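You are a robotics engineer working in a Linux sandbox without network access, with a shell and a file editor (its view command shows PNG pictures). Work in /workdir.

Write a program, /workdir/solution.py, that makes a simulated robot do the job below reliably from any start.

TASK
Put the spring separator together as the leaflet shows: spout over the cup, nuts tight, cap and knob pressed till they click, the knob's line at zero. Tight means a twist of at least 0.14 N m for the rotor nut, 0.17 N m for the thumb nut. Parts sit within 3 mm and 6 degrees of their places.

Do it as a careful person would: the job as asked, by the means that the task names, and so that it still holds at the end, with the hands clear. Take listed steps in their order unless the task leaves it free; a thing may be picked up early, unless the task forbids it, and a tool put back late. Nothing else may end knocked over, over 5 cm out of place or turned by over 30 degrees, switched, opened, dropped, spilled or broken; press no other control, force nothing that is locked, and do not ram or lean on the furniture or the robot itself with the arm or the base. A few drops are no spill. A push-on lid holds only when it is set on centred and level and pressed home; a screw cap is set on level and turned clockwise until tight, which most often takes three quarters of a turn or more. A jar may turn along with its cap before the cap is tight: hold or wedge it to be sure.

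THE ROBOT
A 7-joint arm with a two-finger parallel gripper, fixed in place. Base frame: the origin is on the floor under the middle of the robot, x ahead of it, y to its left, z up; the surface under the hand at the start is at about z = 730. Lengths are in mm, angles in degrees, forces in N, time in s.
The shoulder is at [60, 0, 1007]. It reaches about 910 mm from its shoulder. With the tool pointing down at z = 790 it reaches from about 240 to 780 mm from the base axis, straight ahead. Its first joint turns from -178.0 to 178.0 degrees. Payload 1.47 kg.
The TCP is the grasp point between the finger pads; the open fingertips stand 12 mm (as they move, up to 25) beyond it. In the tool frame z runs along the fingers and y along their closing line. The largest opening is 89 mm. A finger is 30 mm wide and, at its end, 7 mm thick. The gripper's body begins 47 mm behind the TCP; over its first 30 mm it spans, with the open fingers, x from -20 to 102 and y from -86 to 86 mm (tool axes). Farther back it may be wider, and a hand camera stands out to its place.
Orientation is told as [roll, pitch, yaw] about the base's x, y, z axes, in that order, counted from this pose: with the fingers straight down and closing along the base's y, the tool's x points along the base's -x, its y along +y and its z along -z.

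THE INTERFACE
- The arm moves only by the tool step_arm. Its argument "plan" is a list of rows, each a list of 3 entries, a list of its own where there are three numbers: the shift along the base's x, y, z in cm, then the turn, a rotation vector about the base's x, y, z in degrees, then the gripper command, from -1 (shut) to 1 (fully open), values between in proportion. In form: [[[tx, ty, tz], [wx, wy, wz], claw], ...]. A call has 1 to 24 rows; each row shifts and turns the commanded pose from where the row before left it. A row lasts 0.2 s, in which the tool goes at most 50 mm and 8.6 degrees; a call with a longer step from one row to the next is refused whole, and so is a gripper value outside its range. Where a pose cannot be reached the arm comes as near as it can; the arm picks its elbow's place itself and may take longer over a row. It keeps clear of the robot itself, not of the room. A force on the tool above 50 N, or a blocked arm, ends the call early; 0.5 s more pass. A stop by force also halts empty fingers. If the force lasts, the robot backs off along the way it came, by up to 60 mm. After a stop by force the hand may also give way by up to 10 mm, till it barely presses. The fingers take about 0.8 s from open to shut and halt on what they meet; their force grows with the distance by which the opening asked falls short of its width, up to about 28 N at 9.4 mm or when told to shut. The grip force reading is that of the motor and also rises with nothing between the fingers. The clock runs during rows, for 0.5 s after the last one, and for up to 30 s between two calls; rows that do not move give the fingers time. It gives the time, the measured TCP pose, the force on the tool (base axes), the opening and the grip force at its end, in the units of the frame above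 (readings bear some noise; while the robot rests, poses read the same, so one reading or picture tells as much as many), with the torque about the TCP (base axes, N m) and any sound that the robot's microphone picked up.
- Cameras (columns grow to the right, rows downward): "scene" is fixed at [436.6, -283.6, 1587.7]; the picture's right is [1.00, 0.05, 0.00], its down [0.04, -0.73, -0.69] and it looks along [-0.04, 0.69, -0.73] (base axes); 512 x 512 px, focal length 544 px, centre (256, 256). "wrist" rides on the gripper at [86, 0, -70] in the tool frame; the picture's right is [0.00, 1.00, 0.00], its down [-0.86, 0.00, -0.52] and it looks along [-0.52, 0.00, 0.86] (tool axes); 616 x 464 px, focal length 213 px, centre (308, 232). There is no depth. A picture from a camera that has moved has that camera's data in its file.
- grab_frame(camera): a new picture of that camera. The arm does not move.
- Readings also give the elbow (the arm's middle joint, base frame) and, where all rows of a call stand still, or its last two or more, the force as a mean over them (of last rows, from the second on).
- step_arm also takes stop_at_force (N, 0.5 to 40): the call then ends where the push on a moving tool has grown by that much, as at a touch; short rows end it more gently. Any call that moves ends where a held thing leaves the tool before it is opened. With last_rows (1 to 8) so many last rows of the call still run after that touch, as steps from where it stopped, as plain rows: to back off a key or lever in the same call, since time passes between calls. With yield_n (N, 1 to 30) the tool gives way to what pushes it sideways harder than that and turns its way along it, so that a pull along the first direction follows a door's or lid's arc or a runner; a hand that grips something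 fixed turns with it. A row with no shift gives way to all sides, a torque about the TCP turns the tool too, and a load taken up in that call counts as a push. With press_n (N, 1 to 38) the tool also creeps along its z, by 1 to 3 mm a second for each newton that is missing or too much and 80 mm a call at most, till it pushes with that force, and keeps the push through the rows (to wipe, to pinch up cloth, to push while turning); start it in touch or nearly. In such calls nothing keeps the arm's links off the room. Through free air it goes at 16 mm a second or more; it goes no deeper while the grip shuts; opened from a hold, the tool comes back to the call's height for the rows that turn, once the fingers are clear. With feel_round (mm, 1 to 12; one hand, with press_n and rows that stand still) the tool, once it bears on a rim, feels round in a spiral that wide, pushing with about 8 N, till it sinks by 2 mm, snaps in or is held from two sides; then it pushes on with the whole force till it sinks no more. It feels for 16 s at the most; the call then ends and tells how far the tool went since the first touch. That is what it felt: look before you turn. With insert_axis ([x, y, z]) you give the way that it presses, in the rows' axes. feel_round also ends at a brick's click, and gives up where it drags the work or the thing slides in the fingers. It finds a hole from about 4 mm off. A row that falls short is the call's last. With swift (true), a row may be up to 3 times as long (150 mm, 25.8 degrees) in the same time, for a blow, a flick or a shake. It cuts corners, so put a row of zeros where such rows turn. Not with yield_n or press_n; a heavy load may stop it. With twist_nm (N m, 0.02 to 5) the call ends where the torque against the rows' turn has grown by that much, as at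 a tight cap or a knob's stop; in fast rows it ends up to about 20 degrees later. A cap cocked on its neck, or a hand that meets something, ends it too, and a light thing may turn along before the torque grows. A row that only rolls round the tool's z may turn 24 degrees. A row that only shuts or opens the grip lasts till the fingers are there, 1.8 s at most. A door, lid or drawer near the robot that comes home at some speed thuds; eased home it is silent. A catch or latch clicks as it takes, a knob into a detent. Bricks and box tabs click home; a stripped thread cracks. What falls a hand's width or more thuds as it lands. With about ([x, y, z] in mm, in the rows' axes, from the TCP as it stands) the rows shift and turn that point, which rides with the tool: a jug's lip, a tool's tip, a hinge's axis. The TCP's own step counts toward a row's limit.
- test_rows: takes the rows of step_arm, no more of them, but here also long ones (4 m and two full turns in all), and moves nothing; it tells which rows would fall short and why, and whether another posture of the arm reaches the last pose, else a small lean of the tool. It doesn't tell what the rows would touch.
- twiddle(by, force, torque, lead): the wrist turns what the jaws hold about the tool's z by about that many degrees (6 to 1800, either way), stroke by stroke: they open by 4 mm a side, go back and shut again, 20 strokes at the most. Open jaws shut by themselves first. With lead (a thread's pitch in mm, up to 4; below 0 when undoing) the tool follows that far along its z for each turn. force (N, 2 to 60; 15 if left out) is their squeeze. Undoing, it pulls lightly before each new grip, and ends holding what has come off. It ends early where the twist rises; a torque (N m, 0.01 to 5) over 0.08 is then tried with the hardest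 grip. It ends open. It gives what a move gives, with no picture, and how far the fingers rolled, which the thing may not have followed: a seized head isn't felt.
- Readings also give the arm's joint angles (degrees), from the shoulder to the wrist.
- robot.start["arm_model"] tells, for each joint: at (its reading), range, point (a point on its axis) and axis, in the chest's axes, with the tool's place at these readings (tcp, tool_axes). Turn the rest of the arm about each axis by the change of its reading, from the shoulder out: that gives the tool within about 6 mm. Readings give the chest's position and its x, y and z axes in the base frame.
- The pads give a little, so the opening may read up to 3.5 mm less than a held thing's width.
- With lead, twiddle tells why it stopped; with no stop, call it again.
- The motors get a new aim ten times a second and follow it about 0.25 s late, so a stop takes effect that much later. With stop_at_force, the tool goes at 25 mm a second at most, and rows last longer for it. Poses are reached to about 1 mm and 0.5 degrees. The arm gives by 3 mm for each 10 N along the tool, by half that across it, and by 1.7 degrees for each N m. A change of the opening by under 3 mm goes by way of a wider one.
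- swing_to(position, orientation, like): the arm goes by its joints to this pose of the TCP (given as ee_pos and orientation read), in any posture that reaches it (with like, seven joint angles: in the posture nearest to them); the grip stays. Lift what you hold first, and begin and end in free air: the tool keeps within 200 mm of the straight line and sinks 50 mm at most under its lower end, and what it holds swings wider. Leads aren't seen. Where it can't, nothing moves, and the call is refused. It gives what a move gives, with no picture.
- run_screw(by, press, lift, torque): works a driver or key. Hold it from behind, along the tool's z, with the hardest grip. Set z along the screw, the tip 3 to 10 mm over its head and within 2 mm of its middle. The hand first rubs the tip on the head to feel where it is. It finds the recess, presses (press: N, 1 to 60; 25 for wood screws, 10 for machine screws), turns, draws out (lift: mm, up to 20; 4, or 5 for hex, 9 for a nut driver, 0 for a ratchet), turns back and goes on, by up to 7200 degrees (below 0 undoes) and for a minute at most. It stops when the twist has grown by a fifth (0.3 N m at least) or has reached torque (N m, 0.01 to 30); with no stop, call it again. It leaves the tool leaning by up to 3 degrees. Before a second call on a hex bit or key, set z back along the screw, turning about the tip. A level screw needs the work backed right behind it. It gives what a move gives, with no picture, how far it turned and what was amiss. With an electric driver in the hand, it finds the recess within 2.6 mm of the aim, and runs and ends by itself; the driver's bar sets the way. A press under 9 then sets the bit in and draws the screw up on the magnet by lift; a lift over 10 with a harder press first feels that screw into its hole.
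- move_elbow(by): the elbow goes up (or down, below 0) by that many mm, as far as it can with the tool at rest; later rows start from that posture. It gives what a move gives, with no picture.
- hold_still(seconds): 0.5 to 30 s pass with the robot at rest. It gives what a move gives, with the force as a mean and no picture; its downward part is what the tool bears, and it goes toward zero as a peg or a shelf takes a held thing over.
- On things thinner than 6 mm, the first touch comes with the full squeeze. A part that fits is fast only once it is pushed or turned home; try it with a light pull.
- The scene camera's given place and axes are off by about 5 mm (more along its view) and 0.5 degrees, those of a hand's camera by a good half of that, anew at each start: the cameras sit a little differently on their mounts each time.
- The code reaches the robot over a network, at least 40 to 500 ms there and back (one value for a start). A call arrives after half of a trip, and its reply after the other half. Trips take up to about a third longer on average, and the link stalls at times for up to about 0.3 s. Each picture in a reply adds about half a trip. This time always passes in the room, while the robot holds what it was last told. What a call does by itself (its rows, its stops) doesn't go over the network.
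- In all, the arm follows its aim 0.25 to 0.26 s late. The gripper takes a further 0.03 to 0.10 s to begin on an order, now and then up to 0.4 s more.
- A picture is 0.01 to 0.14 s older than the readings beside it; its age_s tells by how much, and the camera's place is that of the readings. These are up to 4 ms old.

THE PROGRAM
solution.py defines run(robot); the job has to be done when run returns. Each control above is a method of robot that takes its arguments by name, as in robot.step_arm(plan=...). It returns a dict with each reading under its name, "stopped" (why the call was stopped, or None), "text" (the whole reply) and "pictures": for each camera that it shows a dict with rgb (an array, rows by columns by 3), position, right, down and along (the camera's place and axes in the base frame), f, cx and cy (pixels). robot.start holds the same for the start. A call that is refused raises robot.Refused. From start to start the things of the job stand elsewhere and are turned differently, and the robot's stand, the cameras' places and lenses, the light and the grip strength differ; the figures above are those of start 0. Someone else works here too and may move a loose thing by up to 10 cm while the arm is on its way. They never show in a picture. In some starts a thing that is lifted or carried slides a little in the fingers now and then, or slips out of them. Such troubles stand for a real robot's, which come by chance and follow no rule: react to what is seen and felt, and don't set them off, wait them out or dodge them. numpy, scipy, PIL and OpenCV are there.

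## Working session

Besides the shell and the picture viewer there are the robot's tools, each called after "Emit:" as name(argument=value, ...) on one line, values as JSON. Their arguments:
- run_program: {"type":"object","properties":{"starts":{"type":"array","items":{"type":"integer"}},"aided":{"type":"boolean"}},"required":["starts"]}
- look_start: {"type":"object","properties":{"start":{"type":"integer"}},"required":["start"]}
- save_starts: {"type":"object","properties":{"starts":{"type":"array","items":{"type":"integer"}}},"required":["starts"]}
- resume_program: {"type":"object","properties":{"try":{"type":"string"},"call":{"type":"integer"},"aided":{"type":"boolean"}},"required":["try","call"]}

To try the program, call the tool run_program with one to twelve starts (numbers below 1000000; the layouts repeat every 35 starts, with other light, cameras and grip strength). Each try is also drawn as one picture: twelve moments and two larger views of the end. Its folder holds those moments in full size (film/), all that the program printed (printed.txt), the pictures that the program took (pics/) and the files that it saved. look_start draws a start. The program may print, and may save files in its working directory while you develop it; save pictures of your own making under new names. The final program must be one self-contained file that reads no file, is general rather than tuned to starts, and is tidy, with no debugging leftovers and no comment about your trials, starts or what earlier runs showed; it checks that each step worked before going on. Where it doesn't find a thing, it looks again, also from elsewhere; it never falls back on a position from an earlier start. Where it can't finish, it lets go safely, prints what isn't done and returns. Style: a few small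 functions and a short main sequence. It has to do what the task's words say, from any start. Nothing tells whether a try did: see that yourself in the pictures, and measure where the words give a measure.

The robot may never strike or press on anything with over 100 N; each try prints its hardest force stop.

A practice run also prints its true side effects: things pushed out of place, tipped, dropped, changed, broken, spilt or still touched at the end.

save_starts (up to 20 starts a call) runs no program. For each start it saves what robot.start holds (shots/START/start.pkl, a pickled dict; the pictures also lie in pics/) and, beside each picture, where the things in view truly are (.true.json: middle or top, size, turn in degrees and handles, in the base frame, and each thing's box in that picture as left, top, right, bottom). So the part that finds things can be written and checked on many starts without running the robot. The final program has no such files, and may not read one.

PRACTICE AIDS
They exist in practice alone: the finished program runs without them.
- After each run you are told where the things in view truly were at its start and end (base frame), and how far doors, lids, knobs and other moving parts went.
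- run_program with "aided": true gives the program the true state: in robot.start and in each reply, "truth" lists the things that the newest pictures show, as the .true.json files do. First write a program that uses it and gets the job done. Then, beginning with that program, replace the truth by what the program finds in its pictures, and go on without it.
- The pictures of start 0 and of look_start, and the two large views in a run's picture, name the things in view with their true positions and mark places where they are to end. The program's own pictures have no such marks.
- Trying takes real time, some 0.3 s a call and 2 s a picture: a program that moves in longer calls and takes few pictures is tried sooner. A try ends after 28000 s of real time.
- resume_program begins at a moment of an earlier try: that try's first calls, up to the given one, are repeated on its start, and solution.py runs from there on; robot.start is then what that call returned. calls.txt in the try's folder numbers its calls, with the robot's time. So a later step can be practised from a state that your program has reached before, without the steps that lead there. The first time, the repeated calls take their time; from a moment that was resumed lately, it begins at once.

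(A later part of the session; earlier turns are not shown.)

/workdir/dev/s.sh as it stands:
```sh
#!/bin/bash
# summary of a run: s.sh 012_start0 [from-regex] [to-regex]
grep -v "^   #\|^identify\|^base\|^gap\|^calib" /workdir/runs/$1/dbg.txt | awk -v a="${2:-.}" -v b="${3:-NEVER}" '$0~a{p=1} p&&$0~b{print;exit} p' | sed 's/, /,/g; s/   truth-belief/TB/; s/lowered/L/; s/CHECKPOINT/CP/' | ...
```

```bash
cd /workdir; ls runs/012_start0 | head -30; dev/s.sh 012_start0 | sed -E 's/(twist [-0-9.]+ [-0-9.]+ \| ){3,}/TW... /g' | cut -c1-1500
```

```text
calls.txt
dbg.txt
film
film.png
pics
printed.txt
rec.pkl
solution.py
state_0.pkl
state_1.pkl
state_10.pkl
state_11.pkl
state_12.pkl
state_13.pkl
state_2.pkl
state_3.pkl
state_4.pkl
state_5.pkl
state_6.pkl
state_7.pkl
state_8.pkl
state_9.pkl
CP 0 call 29 | 
PLAN knob 0.0 0.0 24.2 105.0 23.32 7.48 | see knob [-0.19,0.08] -0.61 0.73 0.68 83 | see knob [-0.01,-0.22] 0.89 0.66 0.68 84 | slide [-0.05,0.02] 0.68 54 | TB [-0.12,0.24,-0.45] yaw 0.8 tilt 0 0.2 | slide [0.1,0.01] 0.72 54 | TB [-0.1,-0.11,0.2] yaw 0.8 tilt 0 0.2 | L 0.03 [0.04,0.18] | 
SEATED knob [-0.11,0.01,0.74] 1.03 0.59 0.68 84 |    TRUTH-seat [0.22,-0.27,1.0] yaw 1.0 tilt 0 0.0 | CP 1 call 52 | 
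PLAN cup 0.0 0.0 54 45.0 2.43 1.01 | see cup [-0.02,0.29] 0.0 0.59 0.57 151 | see cup [-0.14,0.01] 0.0 0.59 0.57 153 | slide [-0.02,-0.1] 0.67 117 | TB [0.44,-0.4,-0.41] yaw  tilt 0 0.1 | slide [0.12,0.05] 0.68 117 | TB [0.28,-0.37,0.27] yaw  tilt 0 0.1 | L -0.14 [0.33,0.12] | 
SEATED cup [0.57,0.68,0.88] -0.0 0.72 0.57 153 |    TRUTH-seat [0.12,0.07,0.0] yaw  tilt 0 0.0 | CP 2 call 72 | 
PLAN spacer 0.0 0.0 27.2 75.0 -5.11 33.27 | see spacer [-0.04,0.13] 0.0 0.64 0.62 104 | see spacer [-0.09,-0.06] 0.0 0.6 0.62 102 | slide [-1.58,0.0] 0.44 71 | refit [-1.37,0.14,-1.36] [-0.08,-1.95,0.0] 0.52 72 | TB [1.33,0.15,1.84] yaw  tilt 0 2.2 | slide [-0.26,0.06] 0.51 72 | TB [0.57,0.23,0.65] yaw  tilt 2 0.1 | L 0.89 [-0.87,0.15] | 
SEATED spacer [-0.05,0.34,-0.96] -0.0 0.6 0.62 77 |    TRUTH-seat [-0.56,0.41,-0.0] yaw  tilt 0 0.0 | CP 3 call 93 | 
PLAN rotor 0.0 0.0 25 45.0 3.24 33.27 | see rotor [-0.24,-0.05] 0.09 0.68 0.66 370 | see rotor [-0.07,-0.08] -0.17 0.63 0.66 297 | 
TROUBLE the arm was stopped on its way (stopped in row 7: the held thing left the tool; the commanded pose is now the measured one) | 
PLAN rotor 0.0 0.0 25 45.0 5.28 33.27 | see rotor [-0.1,0.17] 0.03 0.69 0.63 370 | see rotor [-0.33,0.12] -0.16 0.63 0.63 296 | slide [-0.05,0.03] 0.56 199 | TB [0.64,0.2,-0.29] yaw 0.0 tilt 0 0.3 | slide [-0.02,0.01] 0.57 199 | TB [0.43,0.34,0.02] yaw 0.0 tilt 0 0.3 | L 0.24 [0.1,0.17] | 
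SEATED rotor [0.49,0.6,0.89] 0.21 0.67 0.63 310 |    TRUTH-seat [-0.56,0.41,-0.0] yaw -0.0 tilt 0 0.0 | CP 4 call 140 | 
PLAN rotor nut 0.0 0.0 23.8 90.0 -2.92 63.27 | see rotor nut [-0.05,0.37] 0.0 0.58 0.57 85 | see rotor nut [-0.04,-0.1] 0.0 0.6 0.57 85 | slide [1.63,-0.1] 0.43 49 | refit [-1.54,0.15,4.02] [-0.19,-0.13,-0.0] 0.59 52 | TB [0.76,-0.11,1.68] yaw  tilt 1 0.2 | slide [-0.08,-0.04] 0.6 52 | TB [1.01,0.06,0.89] yaw  tilt 1 0.1 | L 1.91 [-0.48,-0.41] | range 5.0 -195.0 | TW... 
SEATED rotor nut [-0.12,0.24,-0.24] -0.0 0.55 0.57 85 |    TRUTH-seat [0.15,-0.3,-0.0] yaw  tilt 0 0.0 | CP 5 call 268 | 
PLAN paddle 0.0 0.0 3.9 -0.0 23.61 -98.98 | see paddle [0.15,-0.2] -1.37 0.55 0.55 49 | see paddle [0.31,0.44] 0.07 0.66 0.55 46 | slide [-0.01,-0.32] 0.55 15 | TB [-0.33,-0.02,0.01] yaw -0.1 tilt 0 0.1 | slide [-0.35,0.17] 0.24 13 | TB [-0.53,-0.02,0.3] yaw -0.1 tilt 0 0.1 | L -0.46 [0.1,-0.18] | 
SEATED paddle [-0.01,0.59,0.06] 1.76 0.67 0.55 16 |    TRUTH-seat [-0.45,-0.31,-0.0] yaw -0.0 tilt 0 0.0 | CP 6 call 287 | 
PLAN paddle 0.0 0.0 3.9 -0.0 18.39 -11.19 | see paddle [0.07,0.23] 0.4 0.58 0.5 50 | see paddle [-0.36,0.24] 0.38 0.7 0.5 49 | slide [-0.82,-0.1] 0.65 13 | TB [0.29,-0.18,1.13] yaw -0.0 tilt 0 0.2 | slide [-0.78,0.05] 0.56 13 | TB [-0.29,-0.27,1.09] yaw -0.0 tilt 0 0.2 | L -1.24 [0.53,-0.4] | 
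SEATED paddle [0.05,0.71,-0.74] 0.28 0.61 0.5 46 |    TRUTH-seat [-0.55,-0.2,-0.0] yaw -0.0 tilt 0 0.0 | CP 7 call 306 | 
PLAN paddle 0.0 0.0 3.9 -0.0 15.26 75.59 | see paddle [0.24,0.61] -0.79 0.53 0.49 50 | see paddle [-0.06,0.2] -0.74 0.73 0.49 48 | slide [0.83,0.01] 0.53 12 | TB [-0.1,0.24,-0.18] yaw 0.2 tilt 0 0.3 | slide [-1.0,-0.05] 0.09 10 | refit [-0.74,-0.05,-0.72] [0.02,-0.2,-0.1] 0.09 10 | TB [0.26,0.31,-0.28] yaw 0.1 tilt 0 0.1 | L 0.47 [0.11,0.37] | 
SEATED paddle [0.0,-0.14,-0.11] 2.01 0.63 0.49 5 |    TRUTH-seat [0.05,0.42,-0.0] yaw -0.0 tilt 0 0.0 | CP 8 call 325 | 
PLAN paddle 0.0 0.0 3.9 -0.0 3.32 -12.32 | see paddle [0.9,-2.13] 2.97 0.63 0.38 51 | see paddle [-1.61,0.3] 0.6 0.48 0.38 49 | slide [2.36,-0.37] 0.21 16 | refit [0.83,-0.23,2.8] [0.07,-1.54,-0.42] 0.22 16 | TB [-8.31,-0.71,2.89] yaw -0.6 tilt 0 1.2 | slide [0.53,0.83] 0.29 17 | TB [-9.44,-0.35,2.39] yaw -0.1 tilt 2 0.0 | L 5.34 [0.18,-0.39] | L 5.54 [0.39,-0.6] | L 5.24 [-0.6,0.39] | L 5.54 [1.6,0.03] | L 5.44 [-0.66,0.89] | L 5.54 [-0.45,-0.74] | L 5.44 [1.25,0.81] | L 5.64 [1.32,-0.54] | L 5.54 [-1.3,0.82] | L 5.54 [-1.37,-0.66] | L 5.54 [1.67,0.52] | L 5.64 [1.31,-0.82] | L 5.54 [-1.8,-0.38] | L 5.64 [2.59,0.45] | L 5.44 [-0.09,1.31] | L 5.64 [0.25,-1.73] | L 5.44 [-0.51,2.16] | L 5.44 [-1.31,-1.58] | L 5.54 [1.04,1.16] | L 5.54 [1.52,-1.32] | L 5.44 [-2.29,0.97] | L 5.54 [-2.36,-0.8] | L 5.54 [2.87,0.02] | L 5.54 [3.08,-1.04] | L 5.44 [-3.28,-0.3] | L 5.64 [3.09,0.23] | L 5.54 [-1.93,1.32] | L 5.44 [-2.09,-1.65] | 
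TROUBLE it does not go in | slide [0.45,-0.17] 0.33 17 | TB [-8.55,-0.25,2.51] yaw -0.5 tilt 1 0.2 | slide [-2.81,0.08] 0.35 10 | refit [1.76,-0.09,-0.43] [0.04,1.51,-0.2] 0.45 17 | TB [-9.96,-0.61,1.44] yaw -0.6 tilt 1 1.4 | L -2.46 [-0.06,-0.05] | 
PLAN paddle 0.0 0.0 3.9 -0.0 9.23 -12.32 | see paddle [0.38,-0.15] -3.98 0.55 0.45 49 | see paddle [-0.1,-0.21] 1.49 0.66 0.45 48 | slide [-0.06,0.27] 0.71 11 | TB [-0.6,-0.69,-0.4] yaw 0.1 tilt 0 0.2 | slide [-0.3,0.62] 0.53 11 | TB [0.01,-0.64,0.16] yaw 0.1 tilt 0 0.2 | L -0.68 [0.22,-0.22] | 
SEATED paddle [0.01,0.54,0.42] 0.96 0.62 0.45 34 |    TRUTH-seat [0.14,0.3,-0.0] yaw -0.0 tilt 0 0.0 | CP 9 call 439 | 
PLAN liner 0.0 -49 4.3 90.0 -1.45 29.36 | see liner [-0.54,-0.05] 0.0 0.49 0.43 297 | see liner [0.03,0.04] 0.0 0.48 0.43 250 | refit [0.46,-0.94,-0.17] [-0.06,-0.01,-0.53] 0.51 203 | slide [0.33,-0.61] 0.48 205 | refit [0.02,-0.16,-0.26] [0.95,-0.12,0.0] 0.54 202 | TB [-0.13,-0.43,-1.4] yaw  tilt 1 0.9 | slide [0.07,-0.02] 0.51 203 | refit [-0.07,0.29,0.33] [-0.23,0.15,0.0] 0.53 203 | TB [-0.62,0.13,-0.51] yaw  tilt 0 0.2 | L 0.18 [0.35,-0.42] | 
SEATED liner [-0.75,0.25,-0.98] -0.0 0.52 0.43 201 |    TRUTH-seat [-0.56,0.41,-0.0] yaw  tilt 0 0.0 | CP 10 call 461 | 
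PLAN drum 16.0 52.3 5.6 180.0 -23.86 79.45 | see drum [-0.3,-0.46] 0.09 0.43 0.4 363 | see drum [-0.1,-0.13] 0.35 0.38 0.4 307 | refit [0.1,1.27,-0.4] [-0.07,-0.26,0.62] 0.44 277 | slide [0.05,0.04] 0.4 272 | refit [0.48,0.5,-0.17] [-0.35,0.4,-0.24] 0.45 270 | TB [-0.67,1.59,-1.3] yaw -0.1 tilt 0 0.5 | slide [-0.03,-0.07] 0.49 274 | refit [-0.07,-0.1,0.07] [0.06,-0.03,0.03] 0.49 272 | TB [-0.81,0.53,-0.99] yaw -0.1 tilt 0 0.1 | L 1.02 [0.19,0.76] | 
SEATED drum [-0.18,0.83,1.21] 0.1 0.5 0.4 264 |    TRUTH-seat [0.15,-0.02,-0.0] yaw -0.0 tilt 0 0.0 | CP 11 call 481 | 
PLAN lid 0.0 0.0 42.2 45.0 10.12 -56.73 | see lid [0.01,-0.08] 0.09 0.52 0.58 258 | see lid [-0.17,0.26] -0.17 0.42 0.58 213 | slide [0.1,0.07] 0.43 172 | TB [0.25,0.08,-0.55] yaw -0.0 tilt 0 0.3 | slide [-0.0,0.03] 0.42 170 | TB [0.15,0.09,-0.86] yaw -0.1 tilt 0 0.3 | L 0.01 [0.44,-0.34] | 
SEATED lid [0.23,0.87,0.04] 0.56 0.45 0.58 208 |    TRUTH-seat [-0.56,0.41,-0.0] yaw -0.0 tilt 0 0.0 | CP 12 call 502 | 
PLAN thumb nut 0.0 0.0 24.6 45.0 4.19 27.33 | see thumb nut [0.1,0.47] 0.0 0.7 0.66 80 | see thumb nut [0.03,-0.22] 0.0 0.66 0.66 80 | slide [-0.22,-0.16] 0.59 46 | TB [-0.05,-0.15,-0.55] yaw  tilt 1 0.3 | slide [0.0,-0.05] 0.59 47 | TB [-0.24,0.06,-0.15] yaw  tilt 1 0.3 | L -0.59 [0.03,-0.22] | range 25.0 -175.0 | TW... 
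SEATED thumb nut [0.09,0.16,-1.92] -0.0 0.55 0.66 80 |    TRUTH-seat [0.27,-0.28,-2.0] yaw  tilt 0 0.0 | CP 13 call 689 | 
PLAN thumb nut 0.0 0.0 24.6 45.0 1.46 24.49 | see thumb nut [0.36,0.64] 0.0 0.66 0.65 80 | see thumb nut [-0.21,-0.03] 0.0 0.63 0.65 80 | slide [-0.18,-0.12] 0.59 50 | TB [-0.17,0.08,-0.26] yaw  tilt 1 0.2 | 
TROUBLE the thumb nut touched something on its way down | slide [-0.09,-0.22] 0.55 49 | TB [-0.14,-1.02,-0.07] yaw  tilt 1 0.1 | slide [0.04,0.1] 0.59 49 | TB [0.11,-0.63,-0.13] yaw  tilt 1 0.2 | L 0.24 [-0.05,-0.21] | 
PLAN thumb nut 0.0 0.0 24.6 45.0 1.46 24.26 | see thumb nut [0.39,0.37] 0.0 0.68 0.54 80 | see thumb nut [-0.06,0.18] 0.0 0.61 0.54 80 | slide [0.02,-0.01] 0.55 50 | TB [-0.5,-0.5,-0.68] yaw  tilt 1 0.3 | 
TROUBLE the thumb nut touched something on its way down | slide [-0.0,0.23] 0.59 50 | TB [-0.26,-0.23,-0.68] yaw  tilt 1 0.3 | slide [0.03,-0.05] 0.61 50 | TB [-0.35,-0.49,0.24] yaw  tilt 1 0.3 | L -0.4 [-0.12,0.64] | 
PLAN thumb nut 0.0 0.0 24.6 45.0 1.48 24.28 | see thumb nut [0.3,0.74] 0.0 0.66 0.53 80 | see thumb nut [-0.23,-0.38] 0.0 0.61 0.53 80 | slide [-0.23,-0.11] 0.6 50 | TB [0.27,0.19,-0.29] yaw  tilt 0 0.1 | 
TROUBLE the thumb nut touched something on its way down | slide [0.0,0.14] 0.58 49 | TB [0.17,-0.59,0.27] yaw  tilt 0 0.1 | slide [0.04,0.03] 0.62 49 | TB [0.21,0.26,-0.09] yaw  tilt 0 0.1 | L -0.19 [0.57,-0.3] | real 1971.95 cpu 92.26 | 
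```

```bash
cd /workdir; dev/s.sh 012_start2 | sed -E 's/(twist [-0-9.]+ [-0-9.]+ \| ){3,}/TW... /g' | cut -c1-1700
```

```text
CP 0 call 26 | 
PLAN knob 0.0 0.0 24.2 120.0 -99.65 23.78 | see knob [0.0,-0.08] 0.02 0.5 0.51 84 | see knob [1.04,0.78] 0.01 0.01 0.51 83 | 
TROUBLE the knob is not where it was | 
PLAN knob 4.0 0.0 24.2 165.0 -60.09 68.76 | see knob [0.09,-0.31] 0.51 0.44 0.51 83 | see knob [0.51,0.72] 0.13 0.48 0.51 65 | slide [0.44,-0.72] 0.42 51 | TB [0.51,0.23,0.06] yaw -0.2 tilt 0 0.2 | slide [-0.36,0.69] 0.43 51 | TB [0.0,1.13,-0.15] yaw -0.2 tilt 0 0.3 | L -0.08 [0.17,-0.26] | 
SEATED knob [0.15,-0.45,0.28] -0.97 0.46 0.51 83 |    TRUTH-seat [-0.57,-1.1,1.0] yaw -0.1 tilt 0 0.0 | CP 1 call 76 | 
PLAN cup 0.0 0.0 54 45.0 0.47 3.31 | see cup [-0.16,-0.13] 0.0 0.38 0.35 150 | see cup [-0.69,-0.28] 0.0 0.46 0.35 154 | slide [0.22,0.01] 0.44 112 | TB [0.1,0.96,-0.15] yaw  tilt 0 0.2 | slide [0.11,0.05] 0.46 112 | TB [-0.39,0.0,0.32] yaw  tilt 0 0.3 | L 1.57 [-0.18,-0.36] | 
SEATED cup [0.16,0.29,1.63] 0.0 0.45 0.35 153 |    TRUTH-seat [-0.67,-0.69,1.0] yaw  tilt 1 0.0 | CP 2 call 97 | 
PLAN spacer 4.0 0.0 27.2 105.0 36.88 19.94 | see spacer [0.09,0.43] 0.0 0.47 0.48 105 | see spacer [-0.27,-0.55] 0.0 0.49 0.48 103 | slide [0.13,-0.22] 0.45 75 | TB [-0.81,0.3,-0.34] yaw  tilt 2 2.4 | slide [-0.48,0.02] 0.36 76 | TB [0.11,0.25,-0.45] yaw  tilt 0 0.4 | L 0.23 [-0.39,-0.45] | 
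SEATED spacer [0.33,-0.1,-1.44] 0.0 0.58 0.48 79 |    TRUTH-seat [-0.51,0.35,-0.0] yaw  tilt 0 0.0 | CP 3 call 118 | 
PLAN rotor 8.0 0.0 25 45.0 29.15 34.93 | see rotor [-0.08,0.15] -0.13 0.49 0.46 370 | see rotor [-0.17,-0.13] 0.04 0.5 0.46 297 | slide [-0.13,-0.16] 0.4 192 | TB [-0.17,0.61,-0.26] yaw -0.2 tilt 0 0.5 | slide [-0.09,0.08] 0.41 192 | TB [0.73,0.63,-0.67] yaw -0.2 tilt 0 0.2 | L 8.7 [0.52,-0.24] | L 4.6 [0.34,-0.25] | 
SEATED rotor [0.77,0.12,1.57] -0.08 0.56 0.46 313 |    TRUTH-seat [0.19,-0.36,-0.0] yaw -0.1 tilt 0 0.0 | CP 4 call 140 | 
PLAN rotor nut 8.0 0.0 23.8 75.0 -2.67 19.94 | see rotor nut [-0.1,0.52] 0.0 0.46 0.44 85 | see rotor nut [-0.24,-0.48] 0.0 0.43 0.44 85 | slide [0.09,-0.08] 0.49 57 | TB [-0.3,0.51,-0.41] yaw  tilt 0 0.0 | slide [-0.28,0.18] 0.51 56 | TB [0.48,0.79,-0.26] yaw  tilt 0 0.0 | L 3.01 [0.16,0.18] | L 0.51 [-0.43,-0.37] | range 50.0 -90.0 | TW... 
SEATED rotor nut [-0.0,-0.3,-0.71] 0.0 0.4 0.44 84 |    TRUTH-seat [0.19,-0.36,-0.0] yaw  tilt 0 0.0 | CP 5 call 243 | 
PLAN paddle 32.0 0.0 17.6 90.0 77.66 -7.72 | see paddle [0.09,0.18] -0.28 0.43 0.42 43 | see paddle [-0.2,3.3] -5.95 0.24 0.42 41 | slide [0.98,-0.31] 0.23 41 | refit [-3.82,0.82,-2.11] [0.33,-1.41,-2.93] 0.55 33 | TB [0.29,1.05,0.19] yaw 3.4 tilt 0 2.0 | slide [0.12,-0.02] 0.45 33 | TB [-0.17,1.11,0.23] yaw 2.8 tilt 2 0.2 | L 7.59 [3.66,-0.73] | L 7.69 [3.55,-0.51] | L 7.59 [3.18,0.21] | L 7.99 [5.46,0.03] | L 7.59 [3.61,0.69] | L 7.59 [3.83,-0.95] | L 7.69 [4.13,0.38] | L 7.69 [5.01,-0.94] | L 7.39 [2.41,0.18] | L 7.69 [2.88,-0.83] | L 7.49 [5.78,0.01] | L 7.59 [5.59,-1.19] | L 7.79 [2.63,0.17] | L 7.99 [6.22,-0.22] | L 7.59 [4.36,1.36] | L 7.79 [4.2,-1.61] | L 7.69 [3.15,0.92] | L 7.49 [2.8,-1.47] | L 7.49 [5.24,1.17] | L 7.59 [5.66,-1.12] | L 8.09 [1.91,0.28] |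 L 8.09 [2.01,-1.35] | L 7.99 [7.38,0.64] | L 8.09 [6.7,-1.1] | L 7.89 [1.47,-0.48] | L 7.99 [6.78,-0.82] | L 8.19 [2.56,1.45] | L 8.19 [2.48,-2.65] | 
TROUBLE it does not go in | slide [-0.01,-0.05] 0.44 32 | TB [-0.01,1.6,0.01] yaw 2.8 tilt 2 0.1 | slide [-0.07,-0.13] 0.35 32 | TB [-0.56,1.46,0.01] yaw 1.8 tilt 2 0.1 | L 6.99 [4.64,-0.3] | L 7.09 [3.68,0.87] | L 6.69 [2.69,-0.57] | L 6.89 [4.8,0.21] | L 6.69 [3.31,1.13] | L 6.99 [3.62,-0.8] | L 6.89 [4.28,0.52] | L 6.89 [3.79,-0.29] | L 6.69 [2.72,0.7] | L 6.99 [1.86,-0.44] | L 6.89 [5.61,0.83] | L 6.89 [5.04,-1.06] | L 6.79 [2.04,-0.22] | L 6.99 [5.69,-0.62] | L 6.89 [3.52,1.07] | L 6.89 [3.85,-1.21] | L 6.79 [3.23,1.29] | L 6.89 [2.8,-2.25] | L 6.89 [3.95,1.44] | L 6.89 [4.69,-1.72] | L 6.49 [1.03,1.03] | L 6.59 [1.58,-0.56] | L 6.79 [5.92,0.45] | L 6.89 [6.08,-0.66] | L 6.39 [0.9,0.27] | L 6.89 [6.41,-0.22] | L 6.79 [1.61,1.08] | L 6.89 [2.02,-1.3] | 
TROUBLE it does not go in | 
PLAN paddle 32.0 0.0 17.6 90.0 70.29 -8.22 | see paddle [0.01,1.51] 4.07 0.43 0.37 44 | see paddle [0.1,1.88] -2.56 0.29 0.37 41 | slide [-3.28,0.27] 0.53 31 | refit [-4.54,0.01,-0.56] [-0.02,-0.98,0.13] 0.61 31 | TB [0.66,0.17,1.8] yaw -0.6 tilt 0 0.9 | slide [0.3,0.02] 0.48 35 | TB [0.11,-0.16,1.98] yaw -0.6 tilt 1 0.3 | L 6.15 [3.41,0.54] | L 6.35 [3.28,0.26] | L 6.25 [2.75,-0.59] | L 6.15 [3.94,0.04] | L 6.25 [3.23,0.82] | L 6.25 [3.05,-0.66] | L 6.35 [3.7,0.18] | L 6.25 [3.34,-0.88] | L 6.25 [2.16,0.4] | L 6.35 [2.39,-0.66] | L 6.35 [4.7,0.53] | L 6.25 [4.29,-0.88] | L 6.15 [1.93,0.05] | L 6.55 [5.94,0.74] | L 6.25 [3.47,1.39] | L 6.25 [3.4,-1.37] | L 6.15 [2.58,1.25] | L 6.15 [2.16,-1.37] | L 6.25 [3.59,1.1] | L 6.05 [3.77,-1.37] | L 6.15 [1.4,1.4] | L 6.35 [1.45,-0.09] | L 6.45 [5.59,1.09] | L 6.55 [6.17,-1.1] | L 6.55 [1.38,-0.3] |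 L 6.45 [6.24,-0.82] | L 5.95 [1.59,1.32] | L 6.45 [1.85,-1.36] | 
TROUBLE it does not go in | slide [0.01,0.13] 0.42 32 | TB [0.2,0.54,1.83] yaw -1.1 tilt 1 0.3 | slide [0.17,-0.34] 0.41 40 | TB [0.22,0.64,2.04] yaw -1.1 tilt 1 0.2 | L 5.05 [2.13,1.76] | L 4.95 [2.14,1.0] | L 5.05 [1.62,0.17] | L 4.95 [4.04,-0.04] | L 4.95 [2.15,1.8] | L 4.95 [2.09,-1.2] | L 5.05 [3.18,0.72] | L 4.95 [3.55,0.2] | L 5.05 [1.53,0.57] | L 5.05 [1.09,-0.97] | L 4.85 [4.38,0.55] | L 4.75 [3.69,-0.77] | L 4.75 [1.08,0.15] | L 5.05 [4.05,0.27] | L 4.95 [2.89,1.03] | L 5.05 [2.93,-1.25] | L 4.85 [1.64,2.19] | L 4.85 [1.7,-1.3] | L 5.05 [3.91,1.2] | L 5.05 [3.57,-1.18] | L -1.95 [-3.61,0.5] | real 1184.27 cpu 106.03 | 
```

View /workdir/runs/012_start0/film.png

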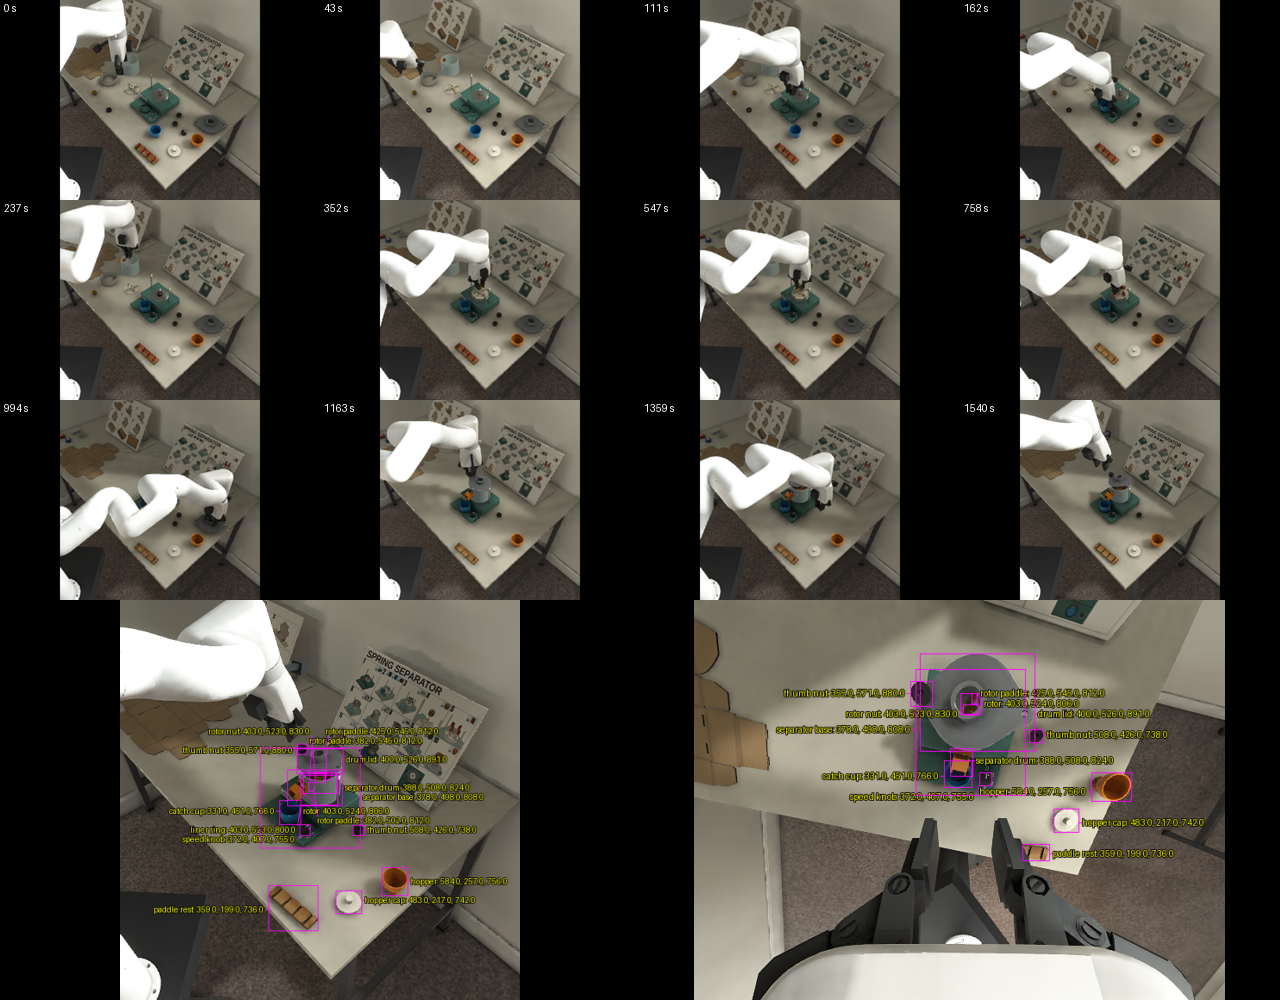

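```bash
cd /workdir; cat runs/012_start0/printed.txt | tail -30; awk '/CHECKPOINT 12/{p=1} p' runs/012_start0/dbg.txt | cut -c1-190 | head -130
```

```text
rotor: the arm was stopped on its way (stopped in row 7: the held thing left the tool; the commanded pose is now the measured one)
paddle: it does not go in
thumb nut: the thumb nut touched something on its way down
thumb nut: the thumb nut touched something on its way down
thumb nut: the thumb nut touched something on its way down
not done: thumb nut, hopper, cap
CHECKPOINT 12 call 502
PLAN thumb nut 0.0 0.0 24.6 45.0 4.19 27.33
   #503 1  t1013.6 p[403.9, 523.7, 933.5] y180 F[0.01, 0.16, 0.11] M[-0.02, 0.03, 0.0] g36.4/0.0 j3=-10 
   #504 15  t1017.2 p[485.9, 368.0, 934.6] y-135 F[0.21, 0.08, -0.12] M[-0.01, -0.01, 0.02] g36.4/0.1 j3=-6 
   #505 picture
see thumb nut [0.1, 0.47] 0.0 0.7 0.66 80
   #506 24 {'stop_at_force': 5} t1022.9 p[487.0, 367.9, 814.6] y-135 F[0.6, -0.6, 0.1] M[-0.01, 0.01, 0.0] g36.4/0.1 j3=-5 
   #507 9 {'stop_at_force': 5} t1025.3 p[486.4, 368.1, 779.9] y-135 F[-0.12, -0.25, -0.05] M[0.01, 0.01, -0.03] g36.4/0.1 j3=-6 
   #508 picture
see thumb nut [0.03, -0.22] 0.0 0.66 0.66 80
   #509 7 {'stop_at_force': 5} t1027.5 p[486.8, 368.5, 757.7] y-135 F[0.24, 0.42, -0.01] M[0.0, 0.0, 0.01] g36.4/0.0 j3=-6 
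   #510 1  t1028.6 p[486.7, 368.5, 757.7] y-135 F[0.27, 0.28, -0.41] M[0.01, 0.02, 0.0] g23.8/28.4 j3=-6 
gap 23.8 24.6
   #511 picture
   #512 5 {'stop_at_force': 10} t1030.4 p[486.3, 368.3, 769.8] y-135 F[0.03, 0.23, 0.04] M[0.02, 0.03, 0.02] g23.8/27.1 j3=-6 
   #513 19  t1034.8 p[354.1, 570.9, 937.1] y-90 F[-0.26, 0.02, -0.11] M[-0.04, 0.01, 0.01] g23.8/28.1 j3=5 
   #514 picture
slide [-0.22, -0.16] 0.59 46
   truth-belief [-0.05, -0.15, -0.55] yaw  tilt 1 0.3
base [-0.23, 0.02] 0.34 0.52 155
   #515 5 {'stop_at_force': 5} t1036.8 p[355.1, 571.1, 921.7] y-90 F[0.03, -0.14, -0.13] M[0.0, -0.02, 0.03] g23.8/27.7 j3=5 
   #516 picture
slide [0.0, -0.05] 0.59 47
   truth-belief [-0.24, 0.06, -0.15] yaw  tilt 1 0.3
base [-0.4, 0.44] 0.24 0.51 155
   #517 4 {'stop_at_force': 5} t1038.5 p[355.5, 571.2, 916.2] y-90 F[-0.19, 0.02, -0.47] M[0.0, 0.01, 0.0] g23.8/27.6 j3=5 
   #518 14 {'stop_at_force': 3.5} t1040.8 p[355.0, 571.3, 907.0] y-90 F[-0.9, 0.6, 0.5] M[-0.04, -0.01, 0.01] g23.8/27.4 j3=5 stopped in row 9: FORCE
lowered -0.59 [0.03, -0.22]
range 25.0 -175.0
   #519 22 {'twist_nm': 0.1} t1046.0 p[355.0, 571.2, 906.5] y95 F[-2.4, -0.3, -1.7] M[0.03, -0.02, 0.01] g23.8/28.2 j3=-25 
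   #520 1  t1047.0 p[355.7, 571.1, 908.3] y95 F[-0.46, -0.1, -0.26] M[-0.01, -0.02, -0.01] g30.5/0.1 j3=-25 
   #521 24  t1052.5 p[356.0, 570.7, 908.0] y-73 F[-0.2, 0.0, 0.2] M[0.0, 0.02, 0.01] g30.5/0.2 j3=9 
   #522 1  t1053.4 p[355.5, 571.0, 907.9] y-65 F[0.2, 1.0, 0.7] M[-0.03, -0.04, 0.01] g30.5/0.0 j3=11 
   #523 1  t1054.6 p[355.2, 570.9, 907.8] y-65 F[-0.64, -0.52, 0.19] M[-0.01, 0.01, 0.0] g24.6/27.9 j3=11 
   #524 24 {'twist_nm': 0.1} t1060.0 p[355.0, 571.7, 907.0] y103 F[-2.6, 1.1, -0.3] M[0.0, -0.04, 0.04] g23.9/28.2 j3=-22 
   #525 1 {'twist_nm': 0.1} t1060.8 p[355.1, 571.7, 907.0] y95 F[-1.7, 1.4, 0.2] M[-0.04, -0.03, 0.03] g23.9/28.3 j3=-24 
   #526 1  t1061.8 p[356.0, 570.8, 907.3] y95 F[-0.54, 0.54, 0.01] M[-0.02, 0.03, 0.01] g31.4/0.0 j3=-24 
   #527 24  t1067.2 p[355.6, 570.6, 906.8] y-73 F[1.0, 0.9, 0.4] M[-0.04, 0.04, 0.01] g31.4/0.2 j3=10 
   #528 1  t1068.1 p[355.4, 571.1, 907.1] y-65 F[0.0, 0.5, -0.2] M[-0.02, -0.03, 0.04] g31.4/0.0 j3=12 
   #529 1  t1069.3 p[355.3, 570.8, 907.1] y-65 F[-0.77, -0.69, 0.21] M[-0.02, 0.02, -0.01] g24.4/28.0 j3=12 
   #530 24 {'twist_nm': 0.1} t1074.8 p[354.9, 571.6, 906.6] y103 F[-3.4, 1.7, 1.6] M[-0.03, 0.02, 0.03] g24.4/28.4 j3=-24 
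   #531 1 {'twist_nm': 0.1} t1075.6 p[354.7, 571.8, 906.6] y95 F[-0.7, 3.2, 0.1] M[0.11, 0.03, 0.02] g24.4/28.3 j3=-25 
   #532 1  t1076.7 p[355.6, 570.5, 907.1] y95 F[-0.13, 0.32, -0.09] M[-0.03, 0.01, 0.02] g31.5/0.2 j3=-25 
   #533 24  t1082.2 p[354.9, 570.9, 906.6] y-73 F[0.2, 0.4, 0.5] M[-0.03, -0.01, -0.02] g31.5/0.1 j3=9 
   #534 1  t1083.0 p[355.2, 570.3, 906.6] y-65 F[0.9, 0.6, -0.8] M[0.01, 0.03, 0.03] g31.5/0.1 j3=11 
   #535 1  t1084.2 p[355.0, 570.7, 906.5] y-65 F[-0.02, 0.6, 0.24] M[0.07, -0.11, -0.02] g23.9/27.8 j3=11 
   #536 24 {'twist_nm': 0.1} t1089.6 p[354.9, 572.0, 905.8] y103 F[-0.5, 3.6, 0.3] M[-0.01, 0.21, -0.01] g23.9/28.2 j3=-24 
   #537 1 {'twist_nm': 0.1} t1090.5 p[355.0, 572.0, 905.7] y95 F[-0.2, 3.5, -0.4] M[-0.01, 0.02, -0.01] g23.9/28.0 j3=-25 
   #538 1  t1091.6 p[355.3, 571.0, 905.2] y95 F[-0.08, 0.55, -0.1] M[0.01, 0.01, -0.02] g32.2/0.2 j3=-25 
   #539 24  t1097.0 p[355.3, 570.6, 904.9] y-73 F[0.3, -0.4, 0.6] M[0.03, -0.02, 0.03] g32.2/0.1 j3=9 
   #540 1  t1097.8 p[355.5, 570.5, 905.7] y-65 F[-0.5, -0.2, -0.3] M[-0.01, -0.04, 0.0] g32.2/0.0 j3=11 
   #541 1  t1098.9 p[355.2, 570.7, 905.4] y-65 F[-0.24, 0.0, 0.07] M[-0.01, 0.07, -0.02] g24.0/27.9 j3=11 
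   #542 24 {'twist_nm': 0.1} t1104.3 p[354.8, 572.0, 904.9] y103 F[-0.1, 2.5, 0.2] M[0.02, 0.02, -0.02] g24.0/27.6 j3=-22 
   #543 1 {'twist_nm': 0.1} t1105.1 p[354.9, 572.1, 904.8] y95 F[-0.1, 0.6, -0.1] M[-0.03, 0.01, 0.01] g24.0/28.0 j3=-25 
   #544 1  t1106.1 p[355.6, 571.9, 905.4] y95 F[-0.3, -0.15, -0.04] M[-0.05, 0.01, -0.02] g30.8/0.1 j3=-25 
   #545 24  t1111.6 p[354.9, 571.7, 904.7] y-73 F[0.2, -0.3, -0.2] M[0.04, 0.0, -0.04] g30.8/0.1 j3=9 
   #546 1  t1112.4 p[354.8, 570.7, 905.0] y-65 F[0.1, -0.1, 0.5] M[-0.02, -0.01, 0.0] g30.8/0.0 j3=11 
   #547 1  t1113.4 p[354.8, 571.3, 905.1] y-65 F[-0.29, 0.33, -0.24] M[0.0, 0.01, 0.03] g24.2/27.8 j3=11 
   #548 24 {'twist_nm': 0.1} t1118.8 p[355.1, 571.3, 904.4] y103 F[1.0, -0.1, -0.5] M[0.03, -0.01, 0.05] g24.2/28.0 j3=-22 
   #549 1 {'twist_nm': 0.1} t1119.7 p[355.1, 571.3, 904.4] y95 F[0.0, 0.7, -1.2] M[-0.01, -0.01, 0.02] g24.2/28.7 j3=-23 
   #550 1  t1120.7 p[355.1, 571.3, 904.5] y95 F[-0.22, 0.1, -0.03] M[0.0, 0.03, 0.03] g31.1/0.0 j3=-23 
   #551 24  t1126.1 p[355.1, 571.4, 904.5] y-73 F[0.0, 0.5, -0.5] M[-0.02, 0.0, 0.01] g31.1/0.0 j3=8 
   #552 1  t1126.9 p[354.6, 571.7, 904.6] y-65 F[0.3, -0.6, -1.3] M[0.0, -0.03, -0.01] g31.1/0.0 j3=10 
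   #553 1  t1128.1 p[355.0, 571.5, 904.5] y-66 F[0.37, 0.28, 0.12] M[0.02, -0.04, 0.02] g23.8/28.3 j3=10 
   #554 24 {'twist_nm': 0.1} t1133.6 p[355.2, 570.9, 904.0] y103 F[-0.8, 0.5, -0.7] M[0.02, 0.03, -0.08] g23.8/28.3 j3=-23 
   #555 1 {'twist_nm': 0.1} t1134.4 p[355.2, 570.9, 904.0] y95 F[-1.2, -2.7, 0.8] M[0.05, 0.01, 0.01] g23.8/27.6 j3=-24 
   #556 1  t1135.4 p[355.0, 572.2, 903.9] y95 F[-0.19, -0.26, 0.16] M[0.0, 0.04, 0.0] g32.1/0.2 j3=-24 
   #557 24  t1140.8 p[355.3, 571.1, 903.4] y-73 F[-1.4, -0.5, -0.2] M[0.01, -0.04, -0.01] g32.1/0.2 j3=10 
   #558 1  t1141.6 p[355.0, 571.3, 903.8] y-65 F[0.9, 0.0, -0.2] M[-0.04, -0.02, 0.01] g32.1/0.1 j3=12 
   #559 1  t1142.9 p[355.0, 571.2, 903.9] y-65 F[-0.1, -0.1, -0.14] M[-0.03, 0.0, -0.02] g24.3/28.3 j3=12 
   #560 24 {'twist_nm': 0.1} t1148.3 p[354.9, 571.4, 903.3] y103 F[-0.8, 0.4, -0.7] M[0.05, -0.01, -0.04] g24.1/28.1 j3=-24 
   #561 1 {'twist_nm': 0.1} t1149.1 p[354.9, 571.4, 903.3] y95 F[-2.0, -0.7, 0.0] M[-0.08, -0.04, 0.01] g24.1/27.8 j3=-26 
   #562 1  t1150.1 p[355.6, 571.3, 903.7] y95 F[-1.0, -0.62, -0.21] M[0.0, 0.02, 0.01] g30.8/0.1 j3=-26 
   #563 24  t1155.5 p[355.1, 570.9, 902.9] y-73 F[-0.7, -1.7, 0.4] M[-0.03, -0.02, 0.01] g30.8/0.2 j3=8 
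   #564 1  t1156.4 p[355.2, 571.5, 903.7] y-65 F[0.1, -0.7, -0.5] M[0.02, 0.0, 0.06] g30.8/0.0 j3=10 
   #565 1  t1157.6 p[355.1, 571.1, 903.6] y-65 F[-0.52, -0.88, 0.07] M[0.0, -0.01, 0.01] g24.3/27.9 j3=10 
   #566 24 {'twist_nm': 0.1} t1163.0 p[354.9, 571.6, 903.0] y103 F[-1.2, -0.8, 0.3] M[0.05, -0.05, -0.03] g24.3/28.3 j3=-23 
   #567 1 {'twist_nm': 0.1} t1163.8 p[354.9, 571.6, 903.0] y95 F[-0.3, 0.0, 0.3] M[0.01, 0.05, -0.01] g24.3/28.1 j3=-24 
   #568 1  t1164.9 p[355.1, 571.4, 903.0] y95 F[0.03, 0.05, -0.15] M[-0.02, -0.02, 0.01] g31.3/0.0 j3=-24 
   #569 24  t1170.3 p[355.4, 571.4, 903.0] y-73 F[-0.4, -0.1, -0.2] M[0.03, 0.02, 0.02] g31.3/0.0 j3=10 
   #570 1  t1171.1 p[355.3, 571.1, 902.8] y-65 F[-0.3, 0.1, -0.3] M[0.0, -0.03, 0.0] g31.3/0.1 j3=11 
   #571 1  t1172.3 p[355.0, 571.2, 902.8] y-65 F[-0.22, -0.12, 0.1] M[-0.05, 0.0, 0.02] g24.1/27.7 j3=11 
   #572 24 {'twist_nm': 0.1} t1177.7 p[354.9, 571.2, 902.3] y103 F[-2.5, -1.8, -0.1] M[0.03, -0.1, -0.03] g24.1/27.5 j3=-24 
   #573 1 {'twist_nm': 0.1} t1178.5 p[354.9, 571.5, 902.2] y95 F[-2.3, -2.1, -0.8] M[-0.02, 0.03, 0.02] g24.1/28.3 j3=-25 
   #574 1  t1180.1 p[355.2, 571.6, 902.6] y95 F[-0.41, -0.33, -0.1] M[-0.01, 0.02, 0.0] g31.0/0.1 j3=-25 
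   #575 24  t1185.5 p[354.4, 570.9, 901.6] y-73 F[-0.5, -0.9, 0.0] M[0.03, -0.01, 0.0] g31.0/0.1 j3=9 
   #576 1  t1186.3 p[354.8, 571.2, 902.3] y-65 F[0.2, -0.3, 0.2] M[-0.01, -0.02, -0.03] g31.0/0.1 j3=10 
   #577 1  t1187.5 p[354.9, 571.2, 902.3] y-66 F[-0.08, -0.04, -0.03] M[-0.06, 0.03, 0.01] g24.6/28.1 j3=10 
   #578 24 {'twist_nm': 0.1} t1193.0 p[354.7, 571.4, 901.5] y103 F[-2.0, -0.5, 1.0] M[-0.02, -0.09, 0.03] g24.6/27.5 j3=-22 
   #579 1 {'twist_nm': 0.1} t1193.8 p[354.8, 571.5, 901.5] y95 F[-1.7, -0.8, -1.1] M[-0.03, 0.01, 0.02] g24.6/28.2 j3=-24 
   #580 1  t1194.8 p[355.5, 571.4, 902.4] y95 F[-0.93, -0.27, 0.1] M[0.0, 0.03, 0.01] g31.3/0.0 j3=-24 
   #581 24  t1200.2 p[356.0, 571.5, 901.8] y-73 F[-0.4, -0.3, -0.6] M[-0.02, 0.01, -0.03] g31.3/0.0 j3=8 
   #582 1  t1201.0 p[355.5, 571.9, 901.9] y-65 F[-0.2, -0.1, 1.1] M[-0.02, 0.01, -0.03] g31.3/0.0 j3=10 
   #583 1  t1202.1 p[354.9, 571.3, 902.0] y-65 F[-0.95, -1.37, 0.38] M[0.01, 0.02, 0.02] g24.3/28.6 j3=10 
   #584 24 {'twist_nm': 0.1} t1207.5 p[354.8, 571.4, 901.5] y103 F[0.6, 0.1, 0.2] M[-0.01, 0.05, -0.03] g24.3/28.5 j3=-23 
   #585 1 {'twist_nm': 0.1} t1208.3 p[355.2, 571.6, 901.3] y95 F[-0.7, 0.4, -0.5] M[-0.02, -0.05, 0.02] g24.3/27.8 j3=-24 
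   #586 1  t1209.4 p[355.2, 571.6, 901.3] y95 F[0.01, 0.23, 0.16] M[0.0, -0.01, 0.03] g31.7/0.2 j3=-24 
   #587 24  t1214.8 p[355.6, 571.0, 900.9] y-73 F[0.3, -0.6, 0.3] M[0.0, -0.01, 0.0] g31.7/0.0 j3=10 
   #588 1  t1215.6 p[355.4, 571.1, 901.0] y-65 F[0.0, -0.2, 0.1] M[0.01, 0.0, -0.03] g31.7/0.1 j3=12 
   #589 1  t1216.8 p[355.3, 571.0, 900.9] y-66 F[-0.05, -0.04, 0.32] M[0.06, 0.03, -0.01] g24.1/28.1 j3=12 
   #590 24 {'twist_nm': 0.1} t1224.7 p[354.6, 571.8, 900.3] y112 F[-2.8, 0.5, -0.5] M[-0.01, -0.12, -0.02] g24.1/27.9 j3=-22 stopped in row 24: the torque grew by the amount asked; the comma
   #591 1  t1225.7 p[354.7, 571.8, 900.3] y112 F[-0.88, -0.28, 0.23] M[0.0, 0.0, 0.0] g31.9/0.1 j3=-22 
   #592 23  t1231.0 p[354.1, 571.3, 900.0] y-65 F[-0.5, 0.1, 0.6] M[-0.01, -0.01, -0.04] g31.9/0.0 j3=11 
   #593 1  t1232.2 p[354.8, 571.4, 900.3] y-65 F[-0.61, -0.36, 0.59] M[-0.01, 0.08, 0.0] g23.7/27.5 j3=11 
   #594 1  t1233.0 p[354.8, 571.4, 900.3] y-71 F[-0.3, -0.2, 0.1] M[-0.02, -0.04, 0.12] g23.7/27.9 j3=10 
   #595 1  t1233.8 p[354.8, 571.4, 900.3] y-71 F[-0.19, 0.44, 0.24] M[0.03, -0.05, 0.01] g23.7/28.3 j3=10 
   #596 1  t1234.6 p[354.8, 571.4, 900.3] y-71 F[-0.33, -0.21, -0.19] M[0.01, -0.03, 0.06] g23.7/28.0 j3=10 
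twist 0.06 2563.75
   #597 1  t1235.5 p[354.8, 571.4, 900.3] y-77 F[-2.3, -1.0, 2.0] M[-0.14, -0.29, 0.28] g23.7/27.6 j3=9 
   #598 1  t1236.3 p[354.8, 571.4, 900.3] y-77 F[-2.62, -1.3, 2.42] M[-0.02, -0.27, 0.13] g23.7/28.3 j3=9 
   #599 1  t1237.1 p[354.8, 571.4, 900.3] y-77 F[-2.64, -1.48, 2.34] M[-0.08, -0.29, 0.13] g23.7/28.3 j3=9 
twist 0.18 2569.45
   #600 1  t1237.9 p[354.8, 571.5, 900.3] y-82 F[-2.8, -1.5, 2.7] M[-0.23, -0.3, 0.26] g23.7/27.4 j3=8 
   #601 1  t1238.8 p[354.8, 571.5, 900.3] y-83 F[-2.67, -1.52, 2.59] M[-0.14, -0.23, 0.17] g23.7/28.2 j3=8 
   #602 1  t1239.6 p[354.8, 571.5, 900.3] y-83 F[-3.7, -1.25, 2.28] M[-0.04, -0.3, 0.06] g23.7/28.5 j3=8 
twist 0.16 2575.15
   #603 1  t1240.4 p[354.8, 571.6, 900.4] y-88 F[-2.4, -0.3, 2.5] M[-0.2, -0.22, 0.27] g23.7/28.0 j3=7 
   #604 1  t1241.2 p[354.8, 571.5, 900.4] y-88 F[-2.54, -0.78, 2.48] M[-0.17, -0.33, 0.18] g23.7/27.6 j3=7 
   #605 1  t1242.0 p[354.8, 571.5, 900.4] y-88 F[-2.83, -0.77, 2.52] M[-0.1, -0.32, 0.1] g23.7/28.3 j3=7 
twist 0.18 2580.85
   #606 1  t1242.9 p[354.9, 571.7, 900.4] y-94 F[-2.8, 2.7, 1.4] M[-0.18, -0.25, 0.28] g23.7/28.0 j3=6 
   #607 1  t1243.7 p[354.9, 571.7, 900.4] y-94 F[-2.44, 1.78, 1.77] M[-0.2, -0.29, 0.26] g23.7/28.0 j3=6 
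   #608 1  t1244.5 p[354.9, 571.7, 900.4] y-94 F[-2.05, 1.83, 2.37] M[-0.16, -0.32, 0.17] g23.7/27.9 j3=6 
twist 0.24 2586.55
   #609 1  t1245.5 p[354.9, 571.8, 900.5] y-100 F[-2.6, 0.5, 3.3] M[-0.26, -0.23, 0.2] g23.7/28.3 j3=5 
   #610 1  t1246.3 p[354.9, 571.8, 900.5] y-100 F[-3.06, 1.01, 2.99] M[-0.31, -0.27, 0.13] g23.7/27.8 j3=5 
   #611 1  t1247.2 p[354.9, 571.8, 900.5] y-100 F[-2.68, 1.19, 3.22] M[-0.3, -0.22, 0.07] g23.7/28.3 j3=5 
twist 0.13 2592.55
   #612 1  t1248.0 p[355.1, 571.9, 900.6] y-106 F[-3.0, 1.2, 3.2] M[-0.3, -0.24, 0.21] g23.7/27.8 j3=4 
   #613 1  t1248.8 p[355.1, 571.8, 900.6] y-106 F[-2.7, 1.38, 3.54] M[-0.17, -0.19, 0.12] g23.7/27.8 j3=4 
```

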